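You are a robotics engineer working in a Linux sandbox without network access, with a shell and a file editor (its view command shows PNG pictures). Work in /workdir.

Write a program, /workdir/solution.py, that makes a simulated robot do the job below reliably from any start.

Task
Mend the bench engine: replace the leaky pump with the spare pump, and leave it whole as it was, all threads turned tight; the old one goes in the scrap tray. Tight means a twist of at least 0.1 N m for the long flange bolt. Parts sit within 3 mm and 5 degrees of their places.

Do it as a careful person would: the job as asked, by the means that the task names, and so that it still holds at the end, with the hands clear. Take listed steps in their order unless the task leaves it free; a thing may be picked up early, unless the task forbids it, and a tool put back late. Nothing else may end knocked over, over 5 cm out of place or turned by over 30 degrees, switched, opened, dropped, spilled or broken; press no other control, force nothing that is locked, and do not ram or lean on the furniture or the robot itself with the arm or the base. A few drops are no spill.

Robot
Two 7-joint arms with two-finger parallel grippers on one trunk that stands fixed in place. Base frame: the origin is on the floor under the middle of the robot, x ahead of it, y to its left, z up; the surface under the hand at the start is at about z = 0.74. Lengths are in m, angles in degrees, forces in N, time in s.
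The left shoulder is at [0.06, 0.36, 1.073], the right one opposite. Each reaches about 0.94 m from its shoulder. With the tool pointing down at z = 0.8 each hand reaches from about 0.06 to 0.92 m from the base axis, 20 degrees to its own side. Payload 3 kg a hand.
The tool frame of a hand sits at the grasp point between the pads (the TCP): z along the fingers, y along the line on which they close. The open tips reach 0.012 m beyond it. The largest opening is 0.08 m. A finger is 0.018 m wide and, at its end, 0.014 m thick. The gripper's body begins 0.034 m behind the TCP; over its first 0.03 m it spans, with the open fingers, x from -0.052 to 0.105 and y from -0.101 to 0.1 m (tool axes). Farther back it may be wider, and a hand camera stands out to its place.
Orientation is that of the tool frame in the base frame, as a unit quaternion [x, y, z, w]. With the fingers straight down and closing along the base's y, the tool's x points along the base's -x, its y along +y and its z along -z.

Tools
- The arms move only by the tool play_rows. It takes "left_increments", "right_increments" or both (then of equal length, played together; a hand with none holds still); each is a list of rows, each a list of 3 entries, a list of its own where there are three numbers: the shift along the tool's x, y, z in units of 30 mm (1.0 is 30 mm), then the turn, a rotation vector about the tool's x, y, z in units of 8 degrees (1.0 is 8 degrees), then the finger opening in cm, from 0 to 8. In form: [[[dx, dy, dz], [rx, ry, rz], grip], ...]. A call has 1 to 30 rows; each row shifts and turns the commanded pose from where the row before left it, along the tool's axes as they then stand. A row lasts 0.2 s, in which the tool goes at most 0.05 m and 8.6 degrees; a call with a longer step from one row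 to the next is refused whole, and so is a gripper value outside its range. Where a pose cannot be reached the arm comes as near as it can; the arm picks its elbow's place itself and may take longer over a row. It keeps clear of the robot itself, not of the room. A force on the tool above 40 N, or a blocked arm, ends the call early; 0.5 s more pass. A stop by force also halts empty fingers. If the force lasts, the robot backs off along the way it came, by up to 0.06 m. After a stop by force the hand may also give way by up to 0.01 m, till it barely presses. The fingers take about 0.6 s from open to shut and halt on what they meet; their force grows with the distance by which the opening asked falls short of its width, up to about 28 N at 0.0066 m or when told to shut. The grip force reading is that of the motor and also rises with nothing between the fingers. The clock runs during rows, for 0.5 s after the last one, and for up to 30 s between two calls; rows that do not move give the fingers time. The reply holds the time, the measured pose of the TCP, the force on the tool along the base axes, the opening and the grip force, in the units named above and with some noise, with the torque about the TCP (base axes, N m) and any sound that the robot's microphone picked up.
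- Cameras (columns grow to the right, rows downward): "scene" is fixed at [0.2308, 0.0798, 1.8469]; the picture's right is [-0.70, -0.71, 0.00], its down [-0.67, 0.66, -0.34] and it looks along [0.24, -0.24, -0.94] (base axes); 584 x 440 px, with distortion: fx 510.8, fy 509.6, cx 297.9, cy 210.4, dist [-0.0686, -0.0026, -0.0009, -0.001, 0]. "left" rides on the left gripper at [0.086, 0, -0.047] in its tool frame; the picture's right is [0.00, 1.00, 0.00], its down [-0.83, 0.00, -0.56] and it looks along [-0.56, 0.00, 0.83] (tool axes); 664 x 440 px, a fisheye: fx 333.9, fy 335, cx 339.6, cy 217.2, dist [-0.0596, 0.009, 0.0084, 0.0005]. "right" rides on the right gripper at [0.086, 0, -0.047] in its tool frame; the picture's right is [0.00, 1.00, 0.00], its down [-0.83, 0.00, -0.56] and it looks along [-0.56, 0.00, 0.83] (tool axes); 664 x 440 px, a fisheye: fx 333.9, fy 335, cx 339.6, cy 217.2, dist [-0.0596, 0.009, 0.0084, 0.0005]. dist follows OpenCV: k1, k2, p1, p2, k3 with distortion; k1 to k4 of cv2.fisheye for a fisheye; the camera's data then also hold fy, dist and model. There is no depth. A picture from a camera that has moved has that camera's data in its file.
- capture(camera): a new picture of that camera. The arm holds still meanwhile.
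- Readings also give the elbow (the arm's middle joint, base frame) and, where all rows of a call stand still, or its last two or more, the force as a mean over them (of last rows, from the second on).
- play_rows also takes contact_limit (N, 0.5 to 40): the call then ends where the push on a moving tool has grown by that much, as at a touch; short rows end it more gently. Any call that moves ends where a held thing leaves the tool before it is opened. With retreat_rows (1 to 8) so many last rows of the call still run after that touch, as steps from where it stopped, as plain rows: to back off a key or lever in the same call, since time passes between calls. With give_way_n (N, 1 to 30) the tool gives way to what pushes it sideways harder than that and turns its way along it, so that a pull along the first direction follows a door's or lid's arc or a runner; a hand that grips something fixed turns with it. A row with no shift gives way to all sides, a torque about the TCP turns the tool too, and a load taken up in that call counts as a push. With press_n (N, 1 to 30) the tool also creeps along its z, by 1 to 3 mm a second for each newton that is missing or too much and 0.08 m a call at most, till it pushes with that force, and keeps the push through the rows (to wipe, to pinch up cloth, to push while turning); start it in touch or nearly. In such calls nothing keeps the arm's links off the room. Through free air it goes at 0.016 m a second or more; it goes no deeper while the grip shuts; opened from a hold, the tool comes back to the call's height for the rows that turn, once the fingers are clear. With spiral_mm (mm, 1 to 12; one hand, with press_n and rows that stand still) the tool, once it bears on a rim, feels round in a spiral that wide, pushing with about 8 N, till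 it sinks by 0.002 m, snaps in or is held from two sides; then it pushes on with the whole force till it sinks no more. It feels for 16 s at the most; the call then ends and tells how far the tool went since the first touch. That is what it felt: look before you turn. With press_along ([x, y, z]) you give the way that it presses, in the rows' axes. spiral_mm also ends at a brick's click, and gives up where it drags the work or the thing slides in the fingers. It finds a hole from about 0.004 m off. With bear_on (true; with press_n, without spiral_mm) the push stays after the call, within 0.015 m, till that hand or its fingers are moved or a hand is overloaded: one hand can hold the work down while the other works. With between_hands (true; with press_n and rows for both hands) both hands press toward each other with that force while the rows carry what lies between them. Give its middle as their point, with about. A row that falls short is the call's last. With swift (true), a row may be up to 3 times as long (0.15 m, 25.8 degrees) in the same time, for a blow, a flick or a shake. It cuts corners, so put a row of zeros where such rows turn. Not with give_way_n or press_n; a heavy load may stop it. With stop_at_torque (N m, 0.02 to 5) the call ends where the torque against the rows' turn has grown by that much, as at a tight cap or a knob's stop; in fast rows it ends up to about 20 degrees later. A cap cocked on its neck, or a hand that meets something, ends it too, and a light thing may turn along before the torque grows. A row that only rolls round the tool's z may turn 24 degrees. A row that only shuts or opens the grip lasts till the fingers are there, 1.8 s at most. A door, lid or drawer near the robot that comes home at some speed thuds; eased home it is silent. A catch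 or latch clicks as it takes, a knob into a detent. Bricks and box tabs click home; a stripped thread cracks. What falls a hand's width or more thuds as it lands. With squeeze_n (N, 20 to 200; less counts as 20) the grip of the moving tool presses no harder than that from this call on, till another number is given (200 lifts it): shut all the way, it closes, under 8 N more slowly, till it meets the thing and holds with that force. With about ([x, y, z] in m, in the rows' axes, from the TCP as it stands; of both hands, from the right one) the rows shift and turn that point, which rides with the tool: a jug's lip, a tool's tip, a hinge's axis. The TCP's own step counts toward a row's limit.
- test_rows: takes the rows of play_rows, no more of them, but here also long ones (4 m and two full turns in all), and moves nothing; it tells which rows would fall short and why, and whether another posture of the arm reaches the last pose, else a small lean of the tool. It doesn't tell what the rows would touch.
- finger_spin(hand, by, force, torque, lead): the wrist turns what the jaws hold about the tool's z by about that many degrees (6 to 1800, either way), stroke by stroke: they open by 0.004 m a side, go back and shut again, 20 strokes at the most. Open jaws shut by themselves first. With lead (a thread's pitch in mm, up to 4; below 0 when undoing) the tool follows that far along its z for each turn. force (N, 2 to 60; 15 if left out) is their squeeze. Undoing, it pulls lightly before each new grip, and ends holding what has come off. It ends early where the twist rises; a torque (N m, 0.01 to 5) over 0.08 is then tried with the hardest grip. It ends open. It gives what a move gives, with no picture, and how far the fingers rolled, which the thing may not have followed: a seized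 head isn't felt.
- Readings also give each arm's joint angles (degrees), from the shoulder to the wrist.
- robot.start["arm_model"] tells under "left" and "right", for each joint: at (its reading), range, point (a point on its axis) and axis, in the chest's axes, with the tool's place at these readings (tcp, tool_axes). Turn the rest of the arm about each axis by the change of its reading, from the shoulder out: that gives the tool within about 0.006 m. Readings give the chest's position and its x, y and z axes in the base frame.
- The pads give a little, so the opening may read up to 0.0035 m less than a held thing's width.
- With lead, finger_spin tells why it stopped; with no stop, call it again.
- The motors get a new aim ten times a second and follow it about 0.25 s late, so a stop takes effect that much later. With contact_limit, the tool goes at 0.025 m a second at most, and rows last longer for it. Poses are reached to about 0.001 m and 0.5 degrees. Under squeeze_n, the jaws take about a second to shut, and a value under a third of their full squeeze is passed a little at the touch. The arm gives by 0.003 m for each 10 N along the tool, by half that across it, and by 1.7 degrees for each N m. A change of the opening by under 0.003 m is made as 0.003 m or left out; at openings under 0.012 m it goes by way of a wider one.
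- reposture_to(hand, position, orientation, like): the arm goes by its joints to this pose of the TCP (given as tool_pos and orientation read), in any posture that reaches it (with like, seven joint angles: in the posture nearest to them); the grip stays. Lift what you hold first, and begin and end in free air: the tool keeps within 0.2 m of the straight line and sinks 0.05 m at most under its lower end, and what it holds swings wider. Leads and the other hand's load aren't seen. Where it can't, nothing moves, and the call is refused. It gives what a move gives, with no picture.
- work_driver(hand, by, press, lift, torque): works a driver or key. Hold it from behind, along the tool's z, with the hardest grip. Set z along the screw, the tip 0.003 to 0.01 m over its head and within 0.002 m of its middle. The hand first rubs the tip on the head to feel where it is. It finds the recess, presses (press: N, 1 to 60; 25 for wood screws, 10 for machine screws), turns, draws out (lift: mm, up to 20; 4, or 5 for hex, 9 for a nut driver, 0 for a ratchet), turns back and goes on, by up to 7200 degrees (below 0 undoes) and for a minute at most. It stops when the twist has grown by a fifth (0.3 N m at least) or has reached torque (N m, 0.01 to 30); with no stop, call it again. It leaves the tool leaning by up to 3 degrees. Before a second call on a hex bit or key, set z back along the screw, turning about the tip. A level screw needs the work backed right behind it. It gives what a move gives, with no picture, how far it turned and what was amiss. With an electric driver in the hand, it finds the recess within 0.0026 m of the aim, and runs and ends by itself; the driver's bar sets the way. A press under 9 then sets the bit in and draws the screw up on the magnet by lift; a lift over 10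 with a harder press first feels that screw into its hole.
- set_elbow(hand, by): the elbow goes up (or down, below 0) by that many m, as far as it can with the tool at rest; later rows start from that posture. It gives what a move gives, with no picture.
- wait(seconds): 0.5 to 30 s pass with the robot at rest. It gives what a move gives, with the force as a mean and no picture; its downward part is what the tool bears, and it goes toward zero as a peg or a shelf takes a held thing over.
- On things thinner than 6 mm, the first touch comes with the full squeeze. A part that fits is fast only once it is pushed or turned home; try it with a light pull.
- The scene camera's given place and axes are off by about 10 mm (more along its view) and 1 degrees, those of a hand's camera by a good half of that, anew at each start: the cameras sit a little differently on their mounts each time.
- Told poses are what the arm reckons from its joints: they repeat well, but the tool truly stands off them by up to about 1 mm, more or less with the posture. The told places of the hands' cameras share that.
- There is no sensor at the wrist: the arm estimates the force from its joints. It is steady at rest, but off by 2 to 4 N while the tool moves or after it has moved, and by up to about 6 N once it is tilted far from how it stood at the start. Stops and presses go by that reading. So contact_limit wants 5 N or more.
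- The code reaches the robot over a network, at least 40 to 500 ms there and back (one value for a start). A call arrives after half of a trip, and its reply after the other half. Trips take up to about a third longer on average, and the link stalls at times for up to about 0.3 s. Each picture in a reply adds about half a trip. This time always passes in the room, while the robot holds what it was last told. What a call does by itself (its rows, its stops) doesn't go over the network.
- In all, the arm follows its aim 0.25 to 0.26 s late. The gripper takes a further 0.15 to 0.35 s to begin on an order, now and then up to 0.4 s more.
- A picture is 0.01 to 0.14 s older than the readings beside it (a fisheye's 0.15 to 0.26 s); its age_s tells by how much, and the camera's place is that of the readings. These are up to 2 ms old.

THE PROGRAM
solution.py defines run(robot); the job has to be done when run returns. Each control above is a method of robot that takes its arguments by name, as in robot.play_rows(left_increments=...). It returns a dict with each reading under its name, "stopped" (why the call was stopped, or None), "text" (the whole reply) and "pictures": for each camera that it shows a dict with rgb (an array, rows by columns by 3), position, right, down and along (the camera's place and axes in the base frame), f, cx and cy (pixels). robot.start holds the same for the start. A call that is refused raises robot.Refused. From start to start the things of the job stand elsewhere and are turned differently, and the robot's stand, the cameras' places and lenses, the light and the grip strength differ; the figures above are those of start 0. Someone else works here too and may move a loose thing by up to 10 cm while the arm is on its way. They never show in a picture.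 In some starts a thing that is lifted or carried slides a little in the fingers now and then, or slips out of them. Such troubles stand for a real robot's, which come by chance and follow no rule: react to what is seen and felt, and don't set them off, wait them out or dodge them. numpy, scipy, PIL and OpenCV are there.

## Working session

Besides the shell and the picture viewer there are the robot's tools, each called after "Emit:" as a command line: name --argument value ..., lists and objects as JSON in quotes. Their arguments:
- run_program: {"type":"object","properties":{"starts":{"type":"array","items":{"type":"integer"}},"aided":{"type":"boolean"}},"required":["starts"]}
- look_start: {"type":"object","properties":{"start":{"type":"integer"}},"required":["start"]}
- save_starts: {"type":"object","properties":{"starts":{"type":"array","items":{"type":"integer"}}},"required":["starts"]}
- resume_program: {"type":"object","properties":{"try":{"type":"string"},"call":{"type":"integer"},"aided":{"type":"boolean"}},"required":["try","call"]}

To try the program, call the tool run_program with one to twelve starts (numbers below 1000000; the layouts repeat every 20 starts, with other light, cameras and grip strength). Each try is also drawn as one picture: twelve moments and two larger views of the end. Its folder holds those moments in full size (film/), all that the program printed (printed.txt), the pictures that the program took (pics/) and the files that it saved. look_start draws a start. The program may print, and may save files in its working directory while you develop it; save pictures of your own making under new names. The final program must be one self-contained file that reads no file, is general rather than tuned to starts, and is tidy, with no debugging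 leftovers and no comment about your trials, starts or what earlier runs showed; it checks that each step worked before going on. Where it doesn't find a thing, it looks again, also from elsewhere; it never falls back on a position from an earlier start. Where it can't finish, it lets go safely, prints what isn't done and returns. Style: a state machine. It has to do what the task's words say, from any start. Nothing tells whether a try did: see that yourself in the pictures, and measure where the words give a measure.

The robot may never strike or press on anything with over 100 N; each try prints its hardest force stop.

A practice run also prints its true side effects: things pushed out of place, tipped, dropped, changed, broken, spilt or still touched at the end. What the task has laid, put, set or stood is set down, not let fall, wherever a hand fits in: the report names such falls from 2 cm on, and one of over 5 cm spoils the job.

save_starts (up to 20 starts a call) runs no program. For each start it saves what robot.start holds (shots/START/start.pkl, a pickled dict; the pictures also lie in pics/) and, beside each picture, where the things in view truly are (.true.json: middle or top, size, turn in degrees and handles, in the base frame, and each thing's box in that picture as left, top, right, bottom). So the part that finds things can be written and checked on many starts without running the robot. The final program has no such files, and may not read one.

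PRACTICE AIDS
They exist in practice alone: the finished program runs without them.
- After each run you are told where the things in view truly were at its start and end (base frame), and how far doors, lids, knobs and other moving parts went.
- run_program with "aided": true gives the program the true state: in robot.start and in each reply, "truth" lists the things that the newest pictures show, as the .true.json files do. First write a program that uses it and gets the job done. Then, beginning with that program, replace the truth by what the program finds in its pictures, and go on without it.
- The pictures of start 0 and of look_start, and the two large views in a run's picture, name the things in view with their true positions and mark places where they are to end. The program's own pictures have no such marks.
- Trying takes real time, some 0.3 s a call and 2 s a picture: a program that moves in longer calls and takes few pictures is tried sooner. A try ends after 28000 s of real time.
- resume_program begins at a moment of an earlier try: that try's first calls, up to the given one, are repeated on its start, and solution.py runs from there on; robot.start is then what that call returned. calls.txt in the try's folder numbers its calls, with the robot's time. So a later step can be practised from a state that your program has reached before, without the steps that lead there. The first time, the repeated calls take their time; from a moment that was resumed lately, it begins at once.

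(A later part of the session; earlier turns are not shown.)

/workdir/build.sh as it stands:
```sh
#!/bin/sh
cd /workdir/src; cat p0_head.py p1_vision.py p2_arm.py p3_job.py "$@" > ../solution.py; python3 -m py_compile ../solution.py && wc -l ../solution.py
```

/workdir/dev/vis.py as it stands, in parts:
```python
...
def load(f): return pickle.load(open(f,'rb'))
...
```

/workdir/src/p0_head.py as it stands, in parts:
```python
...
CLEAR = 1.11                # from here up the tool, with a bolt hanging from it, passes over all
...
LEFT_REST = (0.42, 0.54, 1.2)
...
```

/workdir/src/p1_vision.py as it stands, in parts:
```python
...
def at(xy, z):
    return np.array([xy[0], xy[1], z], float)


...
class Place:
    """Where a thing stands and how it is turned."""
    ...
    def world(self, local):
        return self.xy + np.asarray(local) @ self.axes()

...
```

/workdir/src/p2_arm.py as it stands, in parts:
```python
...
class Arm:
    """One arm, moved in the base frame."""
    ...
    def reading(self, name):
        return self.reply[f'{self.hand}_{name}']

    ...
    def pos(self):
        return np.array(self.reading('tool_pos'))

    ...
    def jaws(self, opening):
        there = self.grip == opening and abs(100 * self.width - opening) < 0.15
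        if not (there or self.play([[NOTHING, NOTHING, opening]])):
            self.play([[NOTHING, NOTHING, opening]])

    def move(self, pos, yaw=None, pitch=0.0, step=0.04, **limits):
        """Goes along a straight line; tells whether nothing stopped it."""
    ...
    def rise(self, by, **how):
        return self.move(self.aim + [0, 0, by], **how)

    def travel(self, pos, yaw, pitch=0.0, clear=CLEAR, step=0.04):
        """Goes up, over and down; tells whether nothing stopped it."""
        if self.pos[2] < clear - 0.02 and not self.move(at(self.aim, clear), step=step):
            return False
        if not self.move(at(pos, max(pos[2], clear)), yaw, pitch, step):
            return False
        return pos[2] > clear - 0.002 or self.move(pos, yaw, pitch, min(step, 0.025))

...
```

Emit:
look_start --start 13

```text
time_s: 0.0
left_tool_pos: [0.4845, 0.0302, 1.1415]
left_orientation: [0.0, 1.0, 0.0, 0.0]
left_force: [0.0, 0.0, 0.0]
left_moment: [0.0, 0.0, 0.0]
left_gripper_width: 0.0799
left_grip_force: 0.1
left_joint angles: [32.5, -4.2, 5.2, 113.0, 0.4, 71.1, 37.6]
left_elbow: [0.106, 0.322, 1.394]
right_tool_pos: [0.3925, -0.4104, 1.198]
right_orientation: [0.0, 1.0, 0.0, 0.0]
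right_force: [0.0, 0.0, 0.0]
right_moment: [0.0, 0.0, 0.0]
right_gripper_width: 0.0799
right_grip_force: 0.1
right_joint angles: [-3.0, -40.7, -4.1, 137.1, -2.7, 83.5, -5.8]
right_elbow: [-0.0829, -0.3578, 1.3661]
chest position: [-0.0002, -0.0, 1.073]
chest axes: [[1.0, 0.0004, 0.0], [-0.0004, 1.0, 0.0], [0.0, 0.0, 1.0]]
pictures: runs/019_start13/pics/000_scene.png, runs/019_start13/pics/000_right.png, runs/019_start13/pics/000_left.png
```

View /workdir/runs/017_start13/film.png

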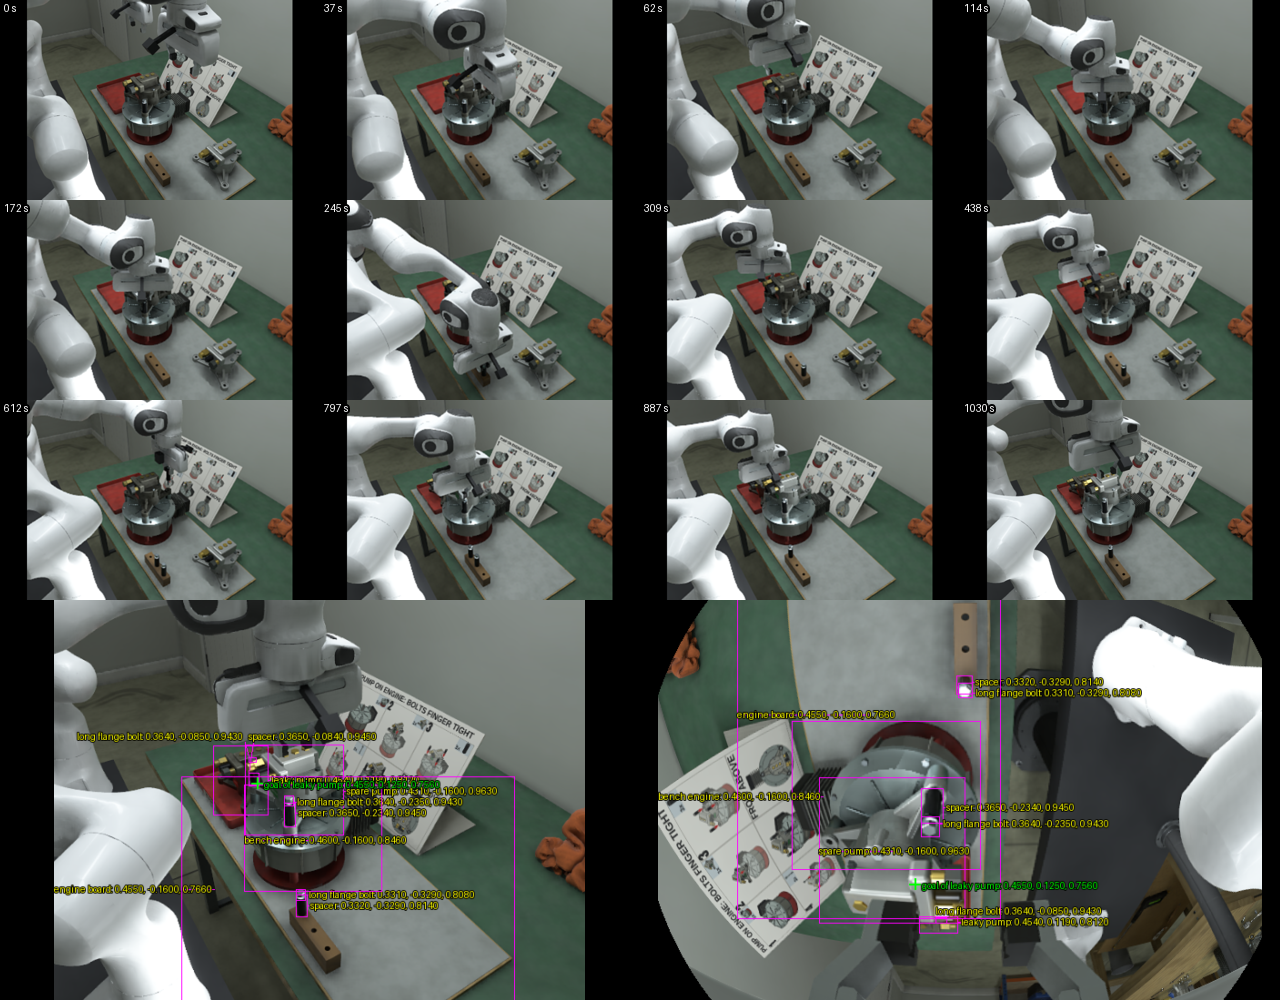

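```bash
cd /workdir; sed -n 236,256p runs/017_start13/log.txt; sed -n 1,400p runs/017_start13/calls.txt | awk 'NR>=255 && NR<=300' | cut -c1-150
```

```text
  [603] r n12  p[ 0.5146 -0.1609  1.0054] e[   0.     0.  -179.9] F[3.5, 1.5, -1.1] w0.028 g0.1  
  [606] r n9 8 p[ 0.5143 -0.1609  0.9703] e[ -0.1  -0.  179.8] F[2.6, 1.4, -0.1] w0.028 g0.1  
  [608] r n1  p[ 0.5143 -0.1609  0.9704] e[ -0.1  -0.  179.8] F[2.6, 1.7, -0.1] w0.0174 g22.6  
  [612] r n13 10 p[ 0.5143 -0.161   1.0194] e[  0.    0.  179.8] F[2.3, 0.8, -2.9] w0.0174 g22.7  
lift_bolt -> park_bolt
     T spacer [0.514, -0.16, 0.994] -90.0 0
     T long flange bolt [0.514, -0.16, 0.988] 151.0 0
park_bolt front t=612 real=659
stand_spacer front t=612 real=659
  [614] r n3  p[ 0.5142 -0.1618  1.1096] e[  0.    0.  179.8] F[1.8, 1.6, -0.5] w0.0174 g22.6  
  [618] r n13  p[ 0.3295 -0.3316  1.1089] e[ 0.  -0.2 89.8] F[3.6, 1.4, -1.1] w0.0174 g22.5  
  [621] r n10  p[ 0.3297 -0.331   0.8755] e[-0.1  0.1 90. ] F[2.5, 2.1, -0.6] w0.0174 g22.8  
  [624] r n18 6 p[ 0.3319 -0.3301  0.8513] e[-0.6 -0.4 89.8] F[1.7, 1.7, -1.4] w0.0174 g22.9 stopped in row 12 (right hand): the arm was blocked (forearm on something o 
  [626] r n9 6 p[ 0.3321 -0.3297  0.8509] e[-0.5 -0.6 89.6] F[1.4, 1.2, -1.8] w0.0174 g23.0 stopped in row 2 (right hand): the arm was blocked (forearm on something ou 
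  [627] r n1  p[ 0.3321 -0.3297  0.8509] e[-0.5 -0.6 89.6] F[2.3, 1.3, -0.1] w0.0284 g0.0  
stand_spacer -> [ 0.3321 -0.3297  0.8509]
     T spacer [0.331, -0.375, 0.814] -90.0 0
     T spacer [0.332, -0.329, 0.814] 180.0 0
     T long flange bolt [0.331, -0.374, 0.808] 159.0 0
     T long flange bolt [0.332, -0.329, 0.808] 51.0 1
touch_head front t=627 real=686
255 714.8 s play_rows
256 716.3 s wait
257 716.8 s capture
258 718.5 s play_rows
259 721.3 s play_rows
260 723.7 s play_rows
261 727.3 s play_rows
262 727.8 s capture
263 730.7 s play_rows
264 735.3 s play_rows
265 736.6 s play_rows
266 737.9 s play_rows
267 742.6 s play_rows
268 744.3 s play_rows
269 745.9 s play_rows
270 747.3 s play_rows
271 747.9 s capture
272 749.6 s play_rows
273 751.0 s play_rows
274 752.6 s wait
275 753.1 s capture
276 756.8 s play_rows
277 758.4 s play_rows
278 761.5 s play_rows
279 764.3 s play_rows
280 765.9 s play_rows
281 769.5 s play_rows
282 770.0 s capture
283 772.5 s play_rows
284 774.5 s play_rows
285 776.6 s play_rows
286 780.8 s play_rows
287 782.5 s play_rows
288 784.1 s play_rows
289 784.6 s capture
290 786.6 s play_rows
291 788.3 s play_rows
292 789.5 s play_rows
293 793.5 s play_rows
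294 795.0 s play_rows
295 796.2 s play_rows
296 796.7 s capture
297 798.6 s play_rows
298 800.4 s play_rows
299 801.6 s play_rows
300 803.3 s play_rows
```

```bash
cd /workdir; python3 - <<'E'
import json,glob,numpy as np
for s in range(20):
    T={}
    for f in glob.glob(f'shots/{s}/pics/*.true.json'):
        d=json.load(open(f))
        d=d if isinstance(d,list) else d.get('things',d)
        for o in d: T[o['name']]=o
    if s==0: print(T.keys(), T.get('spare pump'))
    p=T['leaky pump']['centre']; sp=T.get('spare pump')
    S=(p[0]-0.016,p[1])
    hole=np.array([S[0]-0.084,S[1]-0.17])
    print(s,np.round(S,3),'hole dist',round(np.hypot(hole[0]-.06,hole[1]+.36),3), sp and (sp['centre'],sp['yaw']))
E
cat > src/dev_e16.py <<'E'


def run(robot):
    np.set_printoptions(suppress=True, precision=3, linewidth=200)
    o = [o for o in robot.start['truth'] if o['name'] == 'leaky pump'][0]; S = Place(np.array([o['centre'][0] - 0.016, o['centre'][1]]), 0)
    L, R = Arm(robot, 'left'), Arm(robot, 'right')
    L.travel(np.array(LEFT_REST), 0)
    def show(t): print(t, int(R.reply['time_s']), R.pos, np.round(R.reading('elbow'), 2), np.round(R.reading('joint angles')).astype(int), (R.reply['stopped'] or '')[:150], 'REACH' if 'reach' in R.reply['text'] else '')
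    def rep(like):
        try:
            R.reply = robot.reposture_to(hand='right', position=R.pos.tolist(), orientation=R.reading('orientation'), like=like); R.aim, R.aim_axes = R.pos, R.axes; show('repost')
            print([l for l in R.reply['text'].split('\n') if not l.startswith(('left_', 'right_', 'time_s', 'chest'))])
        except robot.Refused as e: print('refused', e)
    show('start'); R.jaws(2.8)
    for like in ([25, -30, -40, 140, -20, 70, -20], [45, -45, -70, 140, -50, 70, -20]):
        R.travel(at(S.world((-0.05, -0.075)), CLEAR + 0.04), 90); show('over engine')
        rep(like)
        R.travel(at(S.world((0.1, 0)), 1.03), 180); show('A180')
        R.travel(at(S.world((-0.084, -0.17)), CLEAR), 90); show('over')
        R.travel(at(S.world((-0.084, -0.17)), 0.875), 90); show('rack')
        R.rise(-0.036, step=0.003, contact_limit=8); show('low')
        R.travel(at(S.world((-0.05, 0.075)), 1.03), 90); show('B90')
        R.travel(at(S.world((-0.084, -0.215)), CLEAR), 90); show('over')
        R.travel(at(S.world((-0.084, -0.215)), 0.85), 90); show('rack')
E
./build.sh dev_e16.py
```

```text
dict_keys(['spare pump', 'spacer', 'long flange bolt', 'leaky pump', 'swap scrap', 'scrap tray', 'bench engine']) {'name': 'spare pump', 'centre': [0.586, -0.455, 0.808], 'size': [0.177, 0.196, 0.112], 'yaw': 171.0, 'tilt': 0, 'foot_top_z': [0.752, 0.864], 'box': [0, 121, 62, 211]}
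0 [ 0.564 -0.11 ] hole dist 0.428 ([0.586, -0.455, 0.808], 171.0)
1 [0.514 0.14 ] hole dist 0.496 ([0.601, -0.208, 0.808], -54.0)
2 [0.514 0.04 ] hole dist 0.436 ([0.513, -0.338, 0.808], 148.0)
3 [ 0.564 -0.06 ] hole dist 0.44 ([0.613, -0.451, 0.808], -150.0)
4 [ 0.514 -0.01 ] hole dist 0.411 ([0.479, -0.327, 0.808], 136.0)
5 [ 0.514 -0.16 ] hole dist 0.371 ([0.537, -0.47, 0.808], -6.0)
6 [ 0.564 -0.11 ] hole dist 0.428 ([0.612, -0.512, 0.808], -170.0)
7 [ 0.614 -0.16 ] hole dist 0.471 ([0.629, -0.504, 0.808], 55.0)
8 [ 0.514 -0.11 ] hole dist 0.379 ([0.523, -0.454, 0.808], 123.0)
9 [0.464 0.09 ] hole dist 0.425 ([0.545, -0.259, 0.808], 165.0)
10 [ 0.514 -0.06 ] hole dist 0.392 ([0.527, -0.366, 0.808], 103.0)
11 [ 0.464 -0.01 ] hole dist 0.367 ([0.515, -0.292, 0.808], -143.0)
12 [0.514 0.04 ] hole dist 0.436 ([0.508, -0.29, 0.808], -13.0)
13 [ 0.414 -0.16 ] hole dist 0.272 ([0.554, -0.476, 0.808], -88.0)
14 [0.464 0.09 ] hole dist 0.425 ([0.503, -0.225, 0.808], -99.0)
15 [ 0.514 -0.06 ] hole dist 0.392 ([0.553, -0.325, 0.808], -100.0)
16 [ 0.464 -0.01 ] hole dist 0.367 ([0.523, -0.318, 0.808], -4.0)
17 [ 0.614 -0.06 ] hole dist 0.488 ([0.602, -0.389, 0.808], 20.0)
18 [ 0.514 -0.06 ] hole dist 0.392 ([0.536, -0.381, 0.808], -102.0)
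19 [ 0.514 -0.01 ] hole dist 0.411 ([0.581, -0.35, 0.808], -153.0)
903 ../solution.py
```

Emit:
run_program --starts '[13,11,16]' --aided true

```text
start 13: the program ran to its end; ended at 91 s after 35 calls; force stops 0; side effects: none; picture: runs/020_start13/film.png
truly, at the start (base frame, m): spare pump middle [0.554, -0.476, 0.808], turned -88.0 degrees; spacer middle [0.364, -0.085, 0.945], turned -90.0 degrees; spacer middle [0.364, -0.235, 0.945], turned -90.0 degrees; spacer middle [0.514, -0.16, 0.945], turned -90.0 degrees; long flange bolt middle [0.364, -0.085, 0.939], turned -90.0 degrees; long flange bolt middle [0.364, -0.235, 0.939], turned -90.0 degrees; long flange bolt middle [0.514, -0.16, 0.939], turned -90.0 degrees; leaky pump middle [0.43, -0.16, 0.963], turned -90.0 degrees; swap scrap top [0.455, 0.125, 0.756], turned -90.0 degrees; bench engine middle [0.46, -0.16, 0.846], turned -90.0 degrees; scrap tray middle [0.455, 0.125, 0.767], turned -90.0 degrees; pump change leaflet middle [0.737, -0.074, 0.873], turned -88.0 degrees; engine board middle [0.455, -0.16, 0.766], turned -90.0 degrees
truly, at the end (base frame, m): spare pump middle [0.554, -0.476, 0.808], turned -88.0 degrees; spacer middle [0.364, -0.085, 0.945], turned -90.0 degrees; spacer middle [0.514, -0.16, 0.945], turned -90.0 degrees; long flange bolt middle [0.364, -0.085, 0.939], turned -90.0 degrees; long flange bolt middle [0.364, -0.235, 0.939], turned -90.0 degrees; long flange bolt middle [0.514, -0.16, 0.939], turned -90.0 degrees; leaky pump middle [0.43, -0.16, 0.963], turned -90.0 degrees; swap scrap top [0.455, 0.125, 0.756], turned -90.0 degrees; bench engine middle [0.46, -0.16, 0.846], turned -90.0 degrees; engine board middle [0.455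, -0.16, 0.766], turned -90.0 degrees
start 0 [ 0.393 -0.41   1.198] [-0.08 -0.36  1.37] [ -3 -41  -4 137  -3  84  -6]  
over engine 8 [ 0.364 -0.235  1.15 ] [-0.07 -0.44  1.36] [ 28 -42  -5 145  -3  77 -64]  
repost 10 [ 0.364 -0.235  1.15 ] [-0.03 -0.51  1.35] [ 50 -46 -21 145 -15  80 -52]  
[]
A180 16 [ 0.513 -0.16   1.03 ] [ 0.13 -0.39  1.39] [  82  -11  -57  132  -12   55 -147]  
over 21 [ 0.331 -0.33   1.109] [-0.11 -0.53  1.3 ] [ 36 -59 -23 157 -20  81 -63]  
rack 27 [ 0.33  -0.331  0.875] [-0.05 -0.1   1.24] [ -50  -61   79  172   75   63 -131]  
low 30 [ 0.331 -0.33   0.852] [-0.03 -0.1   1.24] [ -53  -58   86  172   81   59 -134] stopped in row 11 (right hand): the arm was blocked (forearm on something outside); the commanded pose is now the measured one 
B90 37 [ 0.365 -0.085  1.029] [-0.11 -0.1   1.17] [-43 -78  67 141  65  95 -98]  
over 41 [ 0.33  -0.375  1.109] [-0.06 -0.11  1.24] [ -55  -70   36  155   34   91 -130]  
rack 46 [ 0.33  -0.375  0.85 ] [ 0.02 -0.13  1.3 ] [ -60  -46   82  172   75   47 -140]  
over engine 50 [ 0.364 -0.234  1.15 ] [-0.08 -0.11  1.23] [ -50  -71   45  141   42  100 -113]  
repost 55 [ 0.365 -0.234  1.149] [ 0.02 -0.57  1.32] [ 68 -52 -34 144 -26  85 -41]  
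['hardest press of base, trunk or arm so far: 39 N', 'stops so far: 1']
A180 60 [ 0.514 -0.16   1.031] [ 0.2  -0.52  1.32] [ 111  -42  -78  129  -44   69 -124]  
over 65 [ 0.329 -0.33   1.11 ] [-0.07 -0.6   1.26] [ 52 -67 -33 156 -31  88 -50]  
rack 72 [ 0.33  -0.331  0.875] [-0.06 -0.09  1.21] [ -50  -67   82  172   78   68 -132]  
low 75 [ 0.332 -0.331  0.852] [-0.04 -0.08  1.21] [ -54  -64   88  172   84   64 -134] stopped in row 11 (right hand): the arm was blocked (forearm on something outside); the commanded pose is now the measured one 
B90 82 [ 0.364 -0.084  1.03 ] [-0.1  -0.09  1.15] [-45 -82  66 140  67  99 -99]  
over 86 [ 0.329 -0.374  1.109] [-0.05 -0.1   1.23] [ -58  -72   38  155   36   93 -132]  
rack 90 [ 0.329 -0.374  0.85 ] [ 0.01 -0.1   1.27] [ -62  -53   85  172   79   54 -142]

start 11: the program ran to its end; ended at 70 s after 35 calls; force stops 0; side effects: none; picture: runs/020_start11/film.png
truly, at the start (base frame, m): spare pump middle [0.515, -0.292, 0.808], turned -143.0 degrees; spacer middle [0.414, 0.065, 0.945], turned -90.0 degrees; spacer middle [0.414, -0.085, 0.945], turned -90.0 degrees; spacer middle [0.564, -0.01, 0.945], turned -90.0 degrees; long flange bolt middle [0.414, 0.065, 0.939], turned -90.0 degrees; long flange bolt middle [0.414, -0.085, 0.939], turned -90.0 degrees; long flange bolt middle [0.564, -0.01, 0.939], turned -90.0 degrees; leaky pump middle [0.48, -0.01, 0.963], turned -90.0 degrees; swap scrap top [0.505, 0.275, 0.756], turned -90.0 degrees; bench engine middle [0.51, -0.01, 0.846], turned -90.0 degrees; pump change leaflet middle [0.809, -0.029, 0.873], turned -85.0 degrees
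truly, at the end (base frame, m): spare pump middle [0.515, -0.292, 0.808], turned -143.0 degrees; spacer middle [0.414, 0.065, 0.945], turned -90.0 degrees; spacer middle [0.414, -0.085, 0.945], turned -90.0 degrees; spacer middle [0.564, -0.01, 0.945], turned -90.0 degrees; long flange bolt middle [0.414, 0.065, 0.939], turned -90.0 degrees; long flange bolt middle [0.414, -0.085, 0.939], turned -90.0 degrees; long flange bolt middle [0.564, -0.01, 0.939], turned -90.0 degrees; leaky pump middle [0.48, -0.01, 0.963], turned -90.0 degrees; swap scrap top [0.505, 0.275, 0.756], turned -90.0 degrees; bench engine middle [0.51, -0.01, 0.846], turned -90.0 degrees; engine board middle [0.505, -0.01, 0.766], turned -90.0 degrees
start 0 [ 0.624 -0.208  1.178] [ 0.16 -0.33  1.38] [10  4  5 98  0 78 15]  
over engine 6 [ 0.414 -0.085  1.15 ] [ 0.02 -0.36  1.4 ] [ 25 -20  11 128   4  72 -56]  
repost 8 [ 0.414 -0.085  1.149] [ 0.05 -0.39  1.4 ] [ 47 -20  -8 128  -3  72 -50]  
[]
A180 12 [ 0.564 -0.01   1.03 ] [ 0.18 -0.26  1.36] [  46   14  -12  107    3   60 -148]  
over 16 [ 0.38  -0.179  1.11 ] [-0.02 -0.44  1.38] [ 38 -34  -8 145  -5  69 -56]  
rack 20 [ 0.381 -0.18   0.875] [ 0.1  -0.34  1.4 ] [ 39  -7 -10 162  -3  25 -58]  
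low 23 [ 0.381 -0.18   0.839] [ 0.13 -0.32  1.39] [ 39   1 -10 162   0  18 -61]  
B90 28 [0.414 0.065 1.029] [ 0.12 -0.28  1.38] [ 46   3   4 121   0  56 -40]  
over 31 [ 0.38  -0.224  1.109] [-0.04 -0.45  1.37] [ 36 -39 -11 148  -7  70 -60]  
rack 35 [ 0.38  -0.224  0.85 ] [ 0.12 -0.34  1.39] [ 39  -4 -17 166  -4  18 -64]  
over engine 39 [ 0.413 -0.086  1.15 ] [ 0.04 -0.39  1.4 ] [ 43 -20  -4 128  -2  72 -51]  
repost 41 [ 0.413 -0.086  1.15 ] [ 0.09 -0.45  1.39] [ 80 -26 -36 128 -16  74 -39]  
[]
A180 46 [ 0.564 -0.01   1.031] [ 0.15 -0.21  1.35] [  81   20  -52  107   18   62 -157]  
over 50 [ 0.38  -0.181  1.11 ] [ 0.04 -0.52  1.36] [ 67 -41 -32 145 -21  72 -42]  
rack 53 [ 0.38  -0.18   0.876] [ 0.12 -0.38  1.39] [ 75 -10 -50 162 -18  26 -48]  
low 56 [ 0.38  -0.18   0.839] [ 0.13 -0.31  1.39] [ 82   1 -52 162   3  17 -63]  
B90 63 [0.414 0.065 1.03 ] [ 0.12 -0.28  1.38] [ 78   4 -29 121   2  56 -41]  
over 66 [ 0.381 -0.225  1.11 ] [ 0.02 -0.54  1.34] [ 63 -46 -33 147 -24  75 -45]  
rack 70 [ 0.38  -0.225  0.85 ] [ 0.13 -0.38  1.39] [ 77  -8 -60 165 -19  20 -54]

start 16: the program ran to its end; ended at 73 s after 35 calls; force stops 0; side effects: none; picture: runs/020_start16/film.png
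truly, at the start (base frame, m): spare pump middle [0.523, -0.318, 0.808], turned -4.0 degrees; spacer middle [0.414, 0.065, 0.945], turned -90.0 degrees; spacer middle [0.414, -0.085, 0.945], turned -90.0 degrees; spacer middle [0.564, -0.01, 0.945], turned -90.0 degrees; long flange bolt middle [0.414, 0.065, 0.939], turned -90.0 degrees; long flange bolt middle [0.414, -0.085, 0.939], turned -90.0 degrees; long flange bolt middle [0.564, -0.01, 0.939], turned -90.0 degrees; leaky pump middle [0.48, -0.01, 0.963], turned -90.0 degrees; swap scrap top [0.505, 0.275, 0.756], turned -90.0 degrees; bench engine middle [0.51, -0.01, 0.846], turned -90.0 degrees; scrap tray middle [0.505, 0.275, 0.767], turned -90.0 degrees; pump change leaflet middle [0.812, 0.003, 0.873], turned -96.0 degrees
truly, at the end (base frame, m): spare pump middle [0.523, -0.318, 0.808], turned -4.0 degrees; spacer middle [0.414, 0.065, 0.945], turned -90.0 degrees; spacer middle [0.414, -0.085, 0.945], turned -90.0 degrees; spacer middle [0.564, -0.01, 0.945], turned -90.0 degrees; long flange bolt middle [0.414, 0.065, 0.939], turned -90.0 degrees; long flange bolt middle [0.414, -0.085, 0.939], turned -90.0 degrees; long flange bolt middle [0.564, -0.01, 0.939], turned -90.0 degrees; leaky pump middle [0.48, -0.01, 0.963], turned -90.0 degrees; swap scrap top [0.505, 0.275, 0.756], turned -90.0 degrees; bench engine middle [0.51, -0.01, 0.846], turned -90.0 degrees; engine board middle [0.505, -0.01, 0.766], turned -90.0 degrees
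start 0 [ 0.616 -0.233  1.133] [ 0.15 -0.34  1.39] [  8   2   5 107   0  71  13]  
over engine 7 [ 0.413 -0.086  1.15 ] [ 0.02 -0.36  1.4 ] [ 25 -21  12 128   4  72 -56]  
repost 8 [ 0.413 -0.085  1.15 ] [ 0.05 -0.39  1.4 ] [ 48 -20  -8 128  -3  72 -50]  
[]
A180 13 [ 0.564 -0.011  1.03 ] [ 0.18 -0.26  1.36] [  46   14  -12  107    3   60 -147]  
over 17 [ 0.38  -0.181  1.11 ] [-0.02 -0.44  1.38] [ 38 -34  -8 146  -5  68 -56]  
rack 21 [ 0.38  -0.182  0.875] [ 0.1  -0.35  1.4 ] [ 40  -7 -12 162  -4  25 -58]  
low 24 [ 0.381 -0.182  0.839] [ 0.13 -0.32  1.39] [ 41   1 -12 162   0  17 -61]  
B90 30 [0.414 0.065 1.03 ] [ 0.13 -0.28  1.38] [ 46   3   4 121  -1  56 -39]  
over 34 [ 0.38  -0.225  1.111] [-0.04 -0.45  1.37] [ 36 -39 -12 148  -8  70 -60]  
rack 38 [ 0.381 -0.225  0.85 ] [ 0.12 -0.35  1.39] [ 38  -4 -16 166  -5  19 -64]  
over engine 41 [ 0.414 -0.084  1.149] [ 0.04 -0.38  1.4 ] [ 43 -20  -4 128  -2  72 -50]  
repost 43 [ 0.414 -0.084  1.149] [ 0.1  -0.44  1.39] [ 80 -25 -36 128 -16  74 -39]  
[]
A180 48 [ 0.564 -0.011  1.03 ] [ 0.15 -0.22  1.35] [  81   20  -51  107   18   62 -157]  
over 52 [ 0.381 -0.18   1.11 ] [ 0.04 -0.52  1.36] [ 67 -40 -32 144 -21  73 -42]  
rack 56 [ 0.38  -0.179  0.875] [ 0.12 -0.38  1.39] [ 74 -10 -49 162 -17  26 -49]  
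low 59 [ 0.38  -0.18   0.839] [ 0.13 -0.31  1.39] [ 80   1 -50 162   4  17 -64]  
B90 65 [0.415 0.065 1.03 ] [ 0.12 -0.28  1.38] [ 76   4 -27 121   2  56 -42]  
over 69 [ 0.38  -0.226  1.11 ] [ 0.02 -0.54  1.34] [ 63 -46 -33 147 -24  75 -45]  
rack 73 [ 0.38  -0.226  0.851] [ 0.13 -0.38  1.39] [ 78  -8 -61 165 -20  20 -53]
```

```bash
cd /workdir; cat > dev/ik.py <<'E'
import pickle, numpy as np
from scipy.spatial.transform import Rotation as R
from scipy.optimize import least_squares
np.set_printoptions(suppress=True, precision=3, linewidth=200)
s=pickle.load(open('/workdir/shots/13/start.pkl','rb')); M=s['arm_model']['right']
chest=np.array([0,0,1.073])
def fk(q):
    pts=np.array(M['point']+[M['tcp']]); ax=np.array(M['axis']); T=np.array(M['tool_axes']).T
    for i in range(7):
        r=R.from_rotvec(ax[i]/np.linalg.norm(ax[i])*np.radians(q[i]-M['at'][i])).as_matrix()
        pts[i+1:]=pts[i]+(pts[i+1:]-pts[i])@r.T; ax[i+1:]=ax[i+1:]@r.T; T=r@T
    return pts+chest,T
def tool(yaw,pitch=0): return R.from_euler('ZY',[yaw,180+pitch],degrees=True).as_matrix()
def ik(p,yaw,q3,q0,pitch=0):
    def f(x):
        q=np.insert(x,2,q3); P,T=fk(q)
        return np.r_[(P[-1]-p)*100, R.from_matrix(T.T@tool(yaw,pitch)).as_rotvec()*10]
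    r=least_squares(f,np.delete(q0,2)); q=np.insert(r.x,2,q3); return q,r.cost
if __name__=='__main__':
    print(fk([-53,-58,86,172,81,59,-134]))
    for z in (0.93,0.885,0.86,0.839):
        print('z',z); q=np.array([64,-62,-80,172,-76,64,-30.])
        for q3 in range(-60,-125,-10):
            q,c=ik(np.array([0.33,-0.33,z]),90,q3,q); P,_=fk(q); print(q.round(),round(c,4),P[3],P[4])
        # by q2
E
python3 dev/ik.py
```

```text
(array([[ 0.06 , -0.36 ,  1.073],
       [ 0.06 , -0.36 ,  1.073],
       [-0.101, -0.146,  1.24 ],
       [-0.034, -0.099,  1.245],
       [ 0.265, -0.271,  1.058],
       [ 0.265, -0.271,  1.058],
       [ 0.329, -0.332,  0.951],
       [ 0.328, -0.332,  0.851]]), array([[ 0.007, -1.   , -0.002],
       [-1.   , -0.007, -0.   ],
       [ 0.   ,  0.002, -1.   ]]))
z 0.93
[ 52. -59. -60. 173. -57.  63. -45.] 0.0 [-0.036 -0.602  1.27 ] [ 0.268 -0.393  1.137]
[ 62. -77. -70. 171. -68.  81. -37.] 0.0 [-0.012 -0.663  1.17 ] [ 0.278 -0.401  1.137]
[  78. -140.  -80.  169.  -93.  140.  -29.] 0.0177 [ 0.095 -0.586  0.84 ] [ 0.285 -0.409  1.135]
[  96. -180.  -90.  177. -180.  177.  -84.] 0.0004 [ 0.142 -0.351  0.757] [ 0.242 -0.34   1.137]
[  88. -180. -100.  177. -185.  177.  -87.] 0.0003 [ 0.142 -0.347  0.757] [ 0.242 -0.334  1.137]
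[  80. -181. -110.  177. -192.  177.  -92.] 0.0001 [ 0.142 -0.341  0.757] [ 0.242 -0.327  1.137]
[  69. -180. -120.  177. -189.  177.  -89.] 0.0 [ 0.142 -0.344  0.757] [ 0.242 -0.331  1.137]
z 0.885
[ 48. -40. -60. 175. -55.  43. -48.] 0.0 [-0.001 -0.536  1.341] [ 0.265 -0.389  1.092]
[ 56. -50. -70. 173. -65.  53. -42.] 0.0 [-0.002 -0.59   1.296] [ 0.272 -0.396  1.092]
[ 63. -71. -80. 172. -77.  73. -35.] 0.0 [-0.001 -0.66   1.187] [ 0.279 -0.402  1.092]
[  67. -112.  -90.  171.  -93.  112.  -33.] 0.0 [ 0.02  -0.662  0.955] [ 0.283 -0.404  1.092]
[  63. -141. -100.  173. -109.  139.  -38.] 0.0 [ 0.047 -0.564  0.818] [ 0.276 -0.399  1.092]
[  56. -153. -110.  174. -120.  150.  -45.] 0.0 [ 0.058 -0.503  0.78 ] [ 0.268 -0.393  1.092]
[  49. -158. -120.  175. -129.  155.  -51.] 0.0 [ 0.061 -0.468  0.765] [ 0.262 -0.386  1.092]
z 0.86
[ 48. -28. -60. 175. -53.  31. -50.] 0.0 [ 0.038 -0.493  1.371] [ 0.263 -0.387  1.067]
[ 56. -36. -70. 174. -63.  38. -43.] 0.0 [ 0.033 -0.536  1.347] [ 0.269 -0.394  1.067]
[ 62. -50. -80. 173. -74.  52. -37.] 0.0 [ 0.023 -0.605  1.286] [ 0.277 -0.4    1.067]
[ 66. -83. -90. 172. -89.  83. -33.] 0.0 [ 0.006 -0.68   1.109] [ 0.282 -0.404  1.067]
[  62. -120. -100.  172. -104.  118.  -36.] 0.0 [ 0.008 -0.635  0.904] [ 0.278 -0.401  1.067]
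[  56. -137. -110.  174. -116.  135.  -43.] 0.0 [ 0.014 -0.564  0.822] [ 0.27  -0.395  1.067]
[  48. -146. -120.  175. -126.  143.  -49.] 0.0 [ 0.018 -0.515  0.788] [ 0.264 -0.388  1.067]
z 0.839
[ 50. -18. -60. 175. -49.  21. -52.] 0.0 [ 0.077 -0.451  1.386] [ 0.261 -0.385  1.046]
[ 57. -22. -70. 174. -58.  25. -46.] 0.0 [ 0.074 -0.481  1.376] [ 0.267 -0.391  1.046]
[ 64. -32. -80. 173. -69.  34. -39.] 0.0 [ 0.065 -0.534  1.35 ] [ 0.275 -0.398  1.046]
[ 68. -58. -90. 171. -84.  58. -33.] 0.0 [ 0.036 -0.639  1.241] [ 0.283 -0.404  1.046]
[  64. -102. -100.  172. -102.  100.  -34.] 0.0 [-0.002 -0.671  0.995] [ 0.28  -0.403  1.046]
[  57. -125. -110.  173. -114.  122.  -41.] 0.0 [-0.009 -0.605  0.869] [ 0.272 -0.396  1.046]
[  49. -136. -120.  175. -125.  133.  -48.] 0.0 [-0.01  -0.549  0.816] [ 0.265 -0.389  1.046]
```

```bash
cd /workdir; cat > src/dev_e17.py <<'E'


def run(robot):
    np.set_printoptions(suppress=True, precision=3, linewidth=200)
    o = [o for o in robot.start['truth'] if o['name'] == 'leaky pump'][0]; S = Place(np.array([o['centre'][0] - 0.016, o['centre'][1]]), 0)
    L, R = Arm(robot, 'left'), Arm(robot, 'right')
    L.travel(np.array(LEFT_REST), 0)
    def show(t): print(t, int(R.reply['time_s']), R.pos, np.round(R.reading('elbow'), 2), np.round(R.reading('joint angles')).astype(int), (R.reply['stopped'] or '')[:150], 'REACH' if 'reach' in R.reply['text'] else '')
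    def el(by):
        R.reply = robot.set_elbow(hand='right', by=by); R.aim, R.aim_axes = R.pos, R.axes; show('elbow')
    show('start'); R.jaws(2.8)
    for y, pitch in ((-0.17, -20), (-0.17, -15), (-0.17, -10), (-0.17, -5), (-0.215, 0), (-0.26, 0)):
        R.travel(at(S.world((-0.05, -0.075)), CLEAR), 90); el(0.3)
        h = S.world((-0.084, y))
        R.travel(at(h, 0.875), 90, pitch); show(f'rack {y} {pitch}')
        R.move(at(h, 0.839), 90, pitch, step=0.003, contact_limit=8); show('low')
        R.move(at(h, 0.812), 90, pitch, step=0.003, contact_limit=8); show('lower')
        R.move(at(h, CLEAR), 90, pitch); show('up')
E
./build.sh dev_e17.py
```

```text
897 ../solution.py
```

Emit:
run_program --starts '[13]' --aided true

```text
start 13: the program ran to its end; ended at 120 s after 44 calls; force stops 0; side effects: none; picture: runs/021_start13/film.png
truly, at the start (base frame, m): spare pump middle [0.554, -0.476, 0.808], turned -88.0 degrees; spacer middle [0.364, -0.085, 0.945], turned -90.0 degrees; spacer middle [0.364, -0.235, 0.945], turned -90.0 degrees; spacer middle [0.514, -0.16, 0.945], turned -90.0 degrees; long flange bolt middle [0.364, -0.085, 0.939], turned -90.0 degrees; long flange bolt middle [0.364, -0.235, 0.939], turned -90.0 degrees; long flange bolt middle [0.514, -0.16, 0.939], turned -90.0 degrees; leaky pump middle [0.43, -0.16, 0.963], turned -90.0 degrees; swap scrap top [0.455, 0.125, 0.756], turned -90.0 degrees; bench engine middle [0.46, -0.16, 0.846], turned -90.0 degrees; scrap tray middle [0.455, 0.125, 0.767], turned -90.0 degrees; pump change leaflet middle [0.737, -0.074, 0.873], turned -88.0 degrees; engine board middle [0.455, -0.16, 0.766], turned -90.0 degrees
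truly, at the end (base frame, m): spare pump middle [0.554, -0.476, 0.808], turned -88.0 degrees; spacer middle [0.364, -0.085, 0.945], turned -90.0 degrees; spacer middle [0.364, -0.235, 0.945], turned -90.0 degrees; spacer middle [0.514, -0.16, 0.945], turned -90.0 degrees; long flange bolt middle [0.364, -0.085, 0.939], turned -90.0 degrees; long flange bolt middle [0.364, -0.235, 0.939], turned -90.0 degrees; long flange bolt middle [0.514, -0.16, 0.939], turned -90.0 degrees; leaky pump middle [0.43, -0.16, 0.963], turned -90.0 degrees; swap scrap top [0.455, 0.125, 0.756], turned -90.0 degrees; bench engine middle [0.46, -0.16, 0.846], turned -90.0 degrees
09 -0.39  1.36] [ 16 -42   5 150   4  71 -71]  REACH
rack -0.17 -15 35 [ 0.33  -0.33   0.875] [ 0.   -0.21  1.36] [ -45  -36   58  174   67   49 -138]  
low 39 [ 0.33  -0.33   0.839] [ 0.06 -0.24  1.38] [ -51  -22   66  172   72   37 -143]  
lower 42 [ 0.331 -0.33   0.812] [ 0.12 -0.31  1.39] [ -60   -6   73  171   72   22 -146]  
up 45 [ 0.329 -0.33   1.109] [-0.1  -0.17  1.28] [ -42  -63   28  156   37   92 -122]  
elbow 48 [ 0.364 -0.236  1.11 ] [-0.1  -0.34  1.36] [  3 -44  16 151  12  72 -79]  REACH
rack -0.17 -10 53 [ 0.329 -0.331  0.876] [-0.01 -0.18  1.33] [ -46  -42   65  174   68   52 -135]  
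low 57 [ 0.329 -0.33   0.84 ] [ 0.04 -0.2   1.36] [ -54  -31   75  172   75   41 -140]  
lower 60 [ 0.33  -0.331  0.812] [ 0.09 -0.22  1.37] [ -68  -22   89  170   80   31 -146]  
up 63 [ 0.329 -0.329  1.111] [-0.09 -0.15  1.27] [ -45  -66   32  155   37   93 -122]  
elbow 67 [ 0.364 -0.235  1.11 ] [-0.09 -0.38  1.36] [ 13 -42   8 150   5  72 -73]  REACH
rack -0.17 -5 72 [ 0.329 -0.329  0.875] [-0.03 -0.16  1.32] [ -45  -45   69  174   68   51 -131]  
low 76 [ 0.33  -0.328  0.839] [ 0.03 -0.17  1.34] [ -54  -35   80  172   76   41 -136]  
lower 77 [ 0.33  -0.329  0.833] [ 0.04 -0.18  1.34] [ -56  -34   83  172   77   39 -137] stopped in row 4 (right hand): the arm was blocked (forearm on something outside); the commanded pose is now the measured one 
up 80 [ 0.329 -0.33   1.11 ] [-0.1  -0.14  1.26] [ -44  -68   33  155   35   91 -121]  
elbow 84 [ 0.364 -0.235  1.11 ] [-0.11 -0.33  1.35] [  0 -44  19 150  14  73 -80]  REACH
rack -0.215 0 89 [ 0.33  -0.375  0.875] [-0.01 -0.13  1.3 ] [ -55  -50   73  173   68   52 -137]  
low 92 [ 0.33  -0.375  0.839] [ 0.04 -0.14  1.31] [ -63  -41   85  172   76   43 -142]  
lower 96 [ 0.325 -0.382  0.828] [ 0.06 -0.15  1.32] [ -67  -38   88  172   80   39 -145] stopped in row 8 (right hand): the arm was blocked (forearm on something outside); the commanded pose is now the measured one 
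up 98 [ 0.33  -0.375  1.111] [-0.05 -0.1   1.23] [ -57  -72   37  155   36   93 -132]  
elbow 103 [ 0.364 -0.235  1.11 ] [-0.1  -0.37  1.36] [  9 -43  11 151   8  72 -75]  REACH
rack -0.26 0 109 [ 0.331 -0.421  0.876] [ 0.04 -0.08  1.24] [ -70  -62   80  171   76   64 -150]  
low 113 [ 0.331 -0.42   0.839] [ 0.07 -0.08  1.24] [ -76  -58   90  170   84   58 -154]  
lower 116 [ 0.33  -0.42   0.812] [ 0.1  -0.08  1.23] [ -81  -57   99  169   91   56 -157]  
up 119 [ 0.33  -0.42   1.111] [ 0.01 -0.07  1.22] [ -70  -74   40  154   38   94 -144]
```

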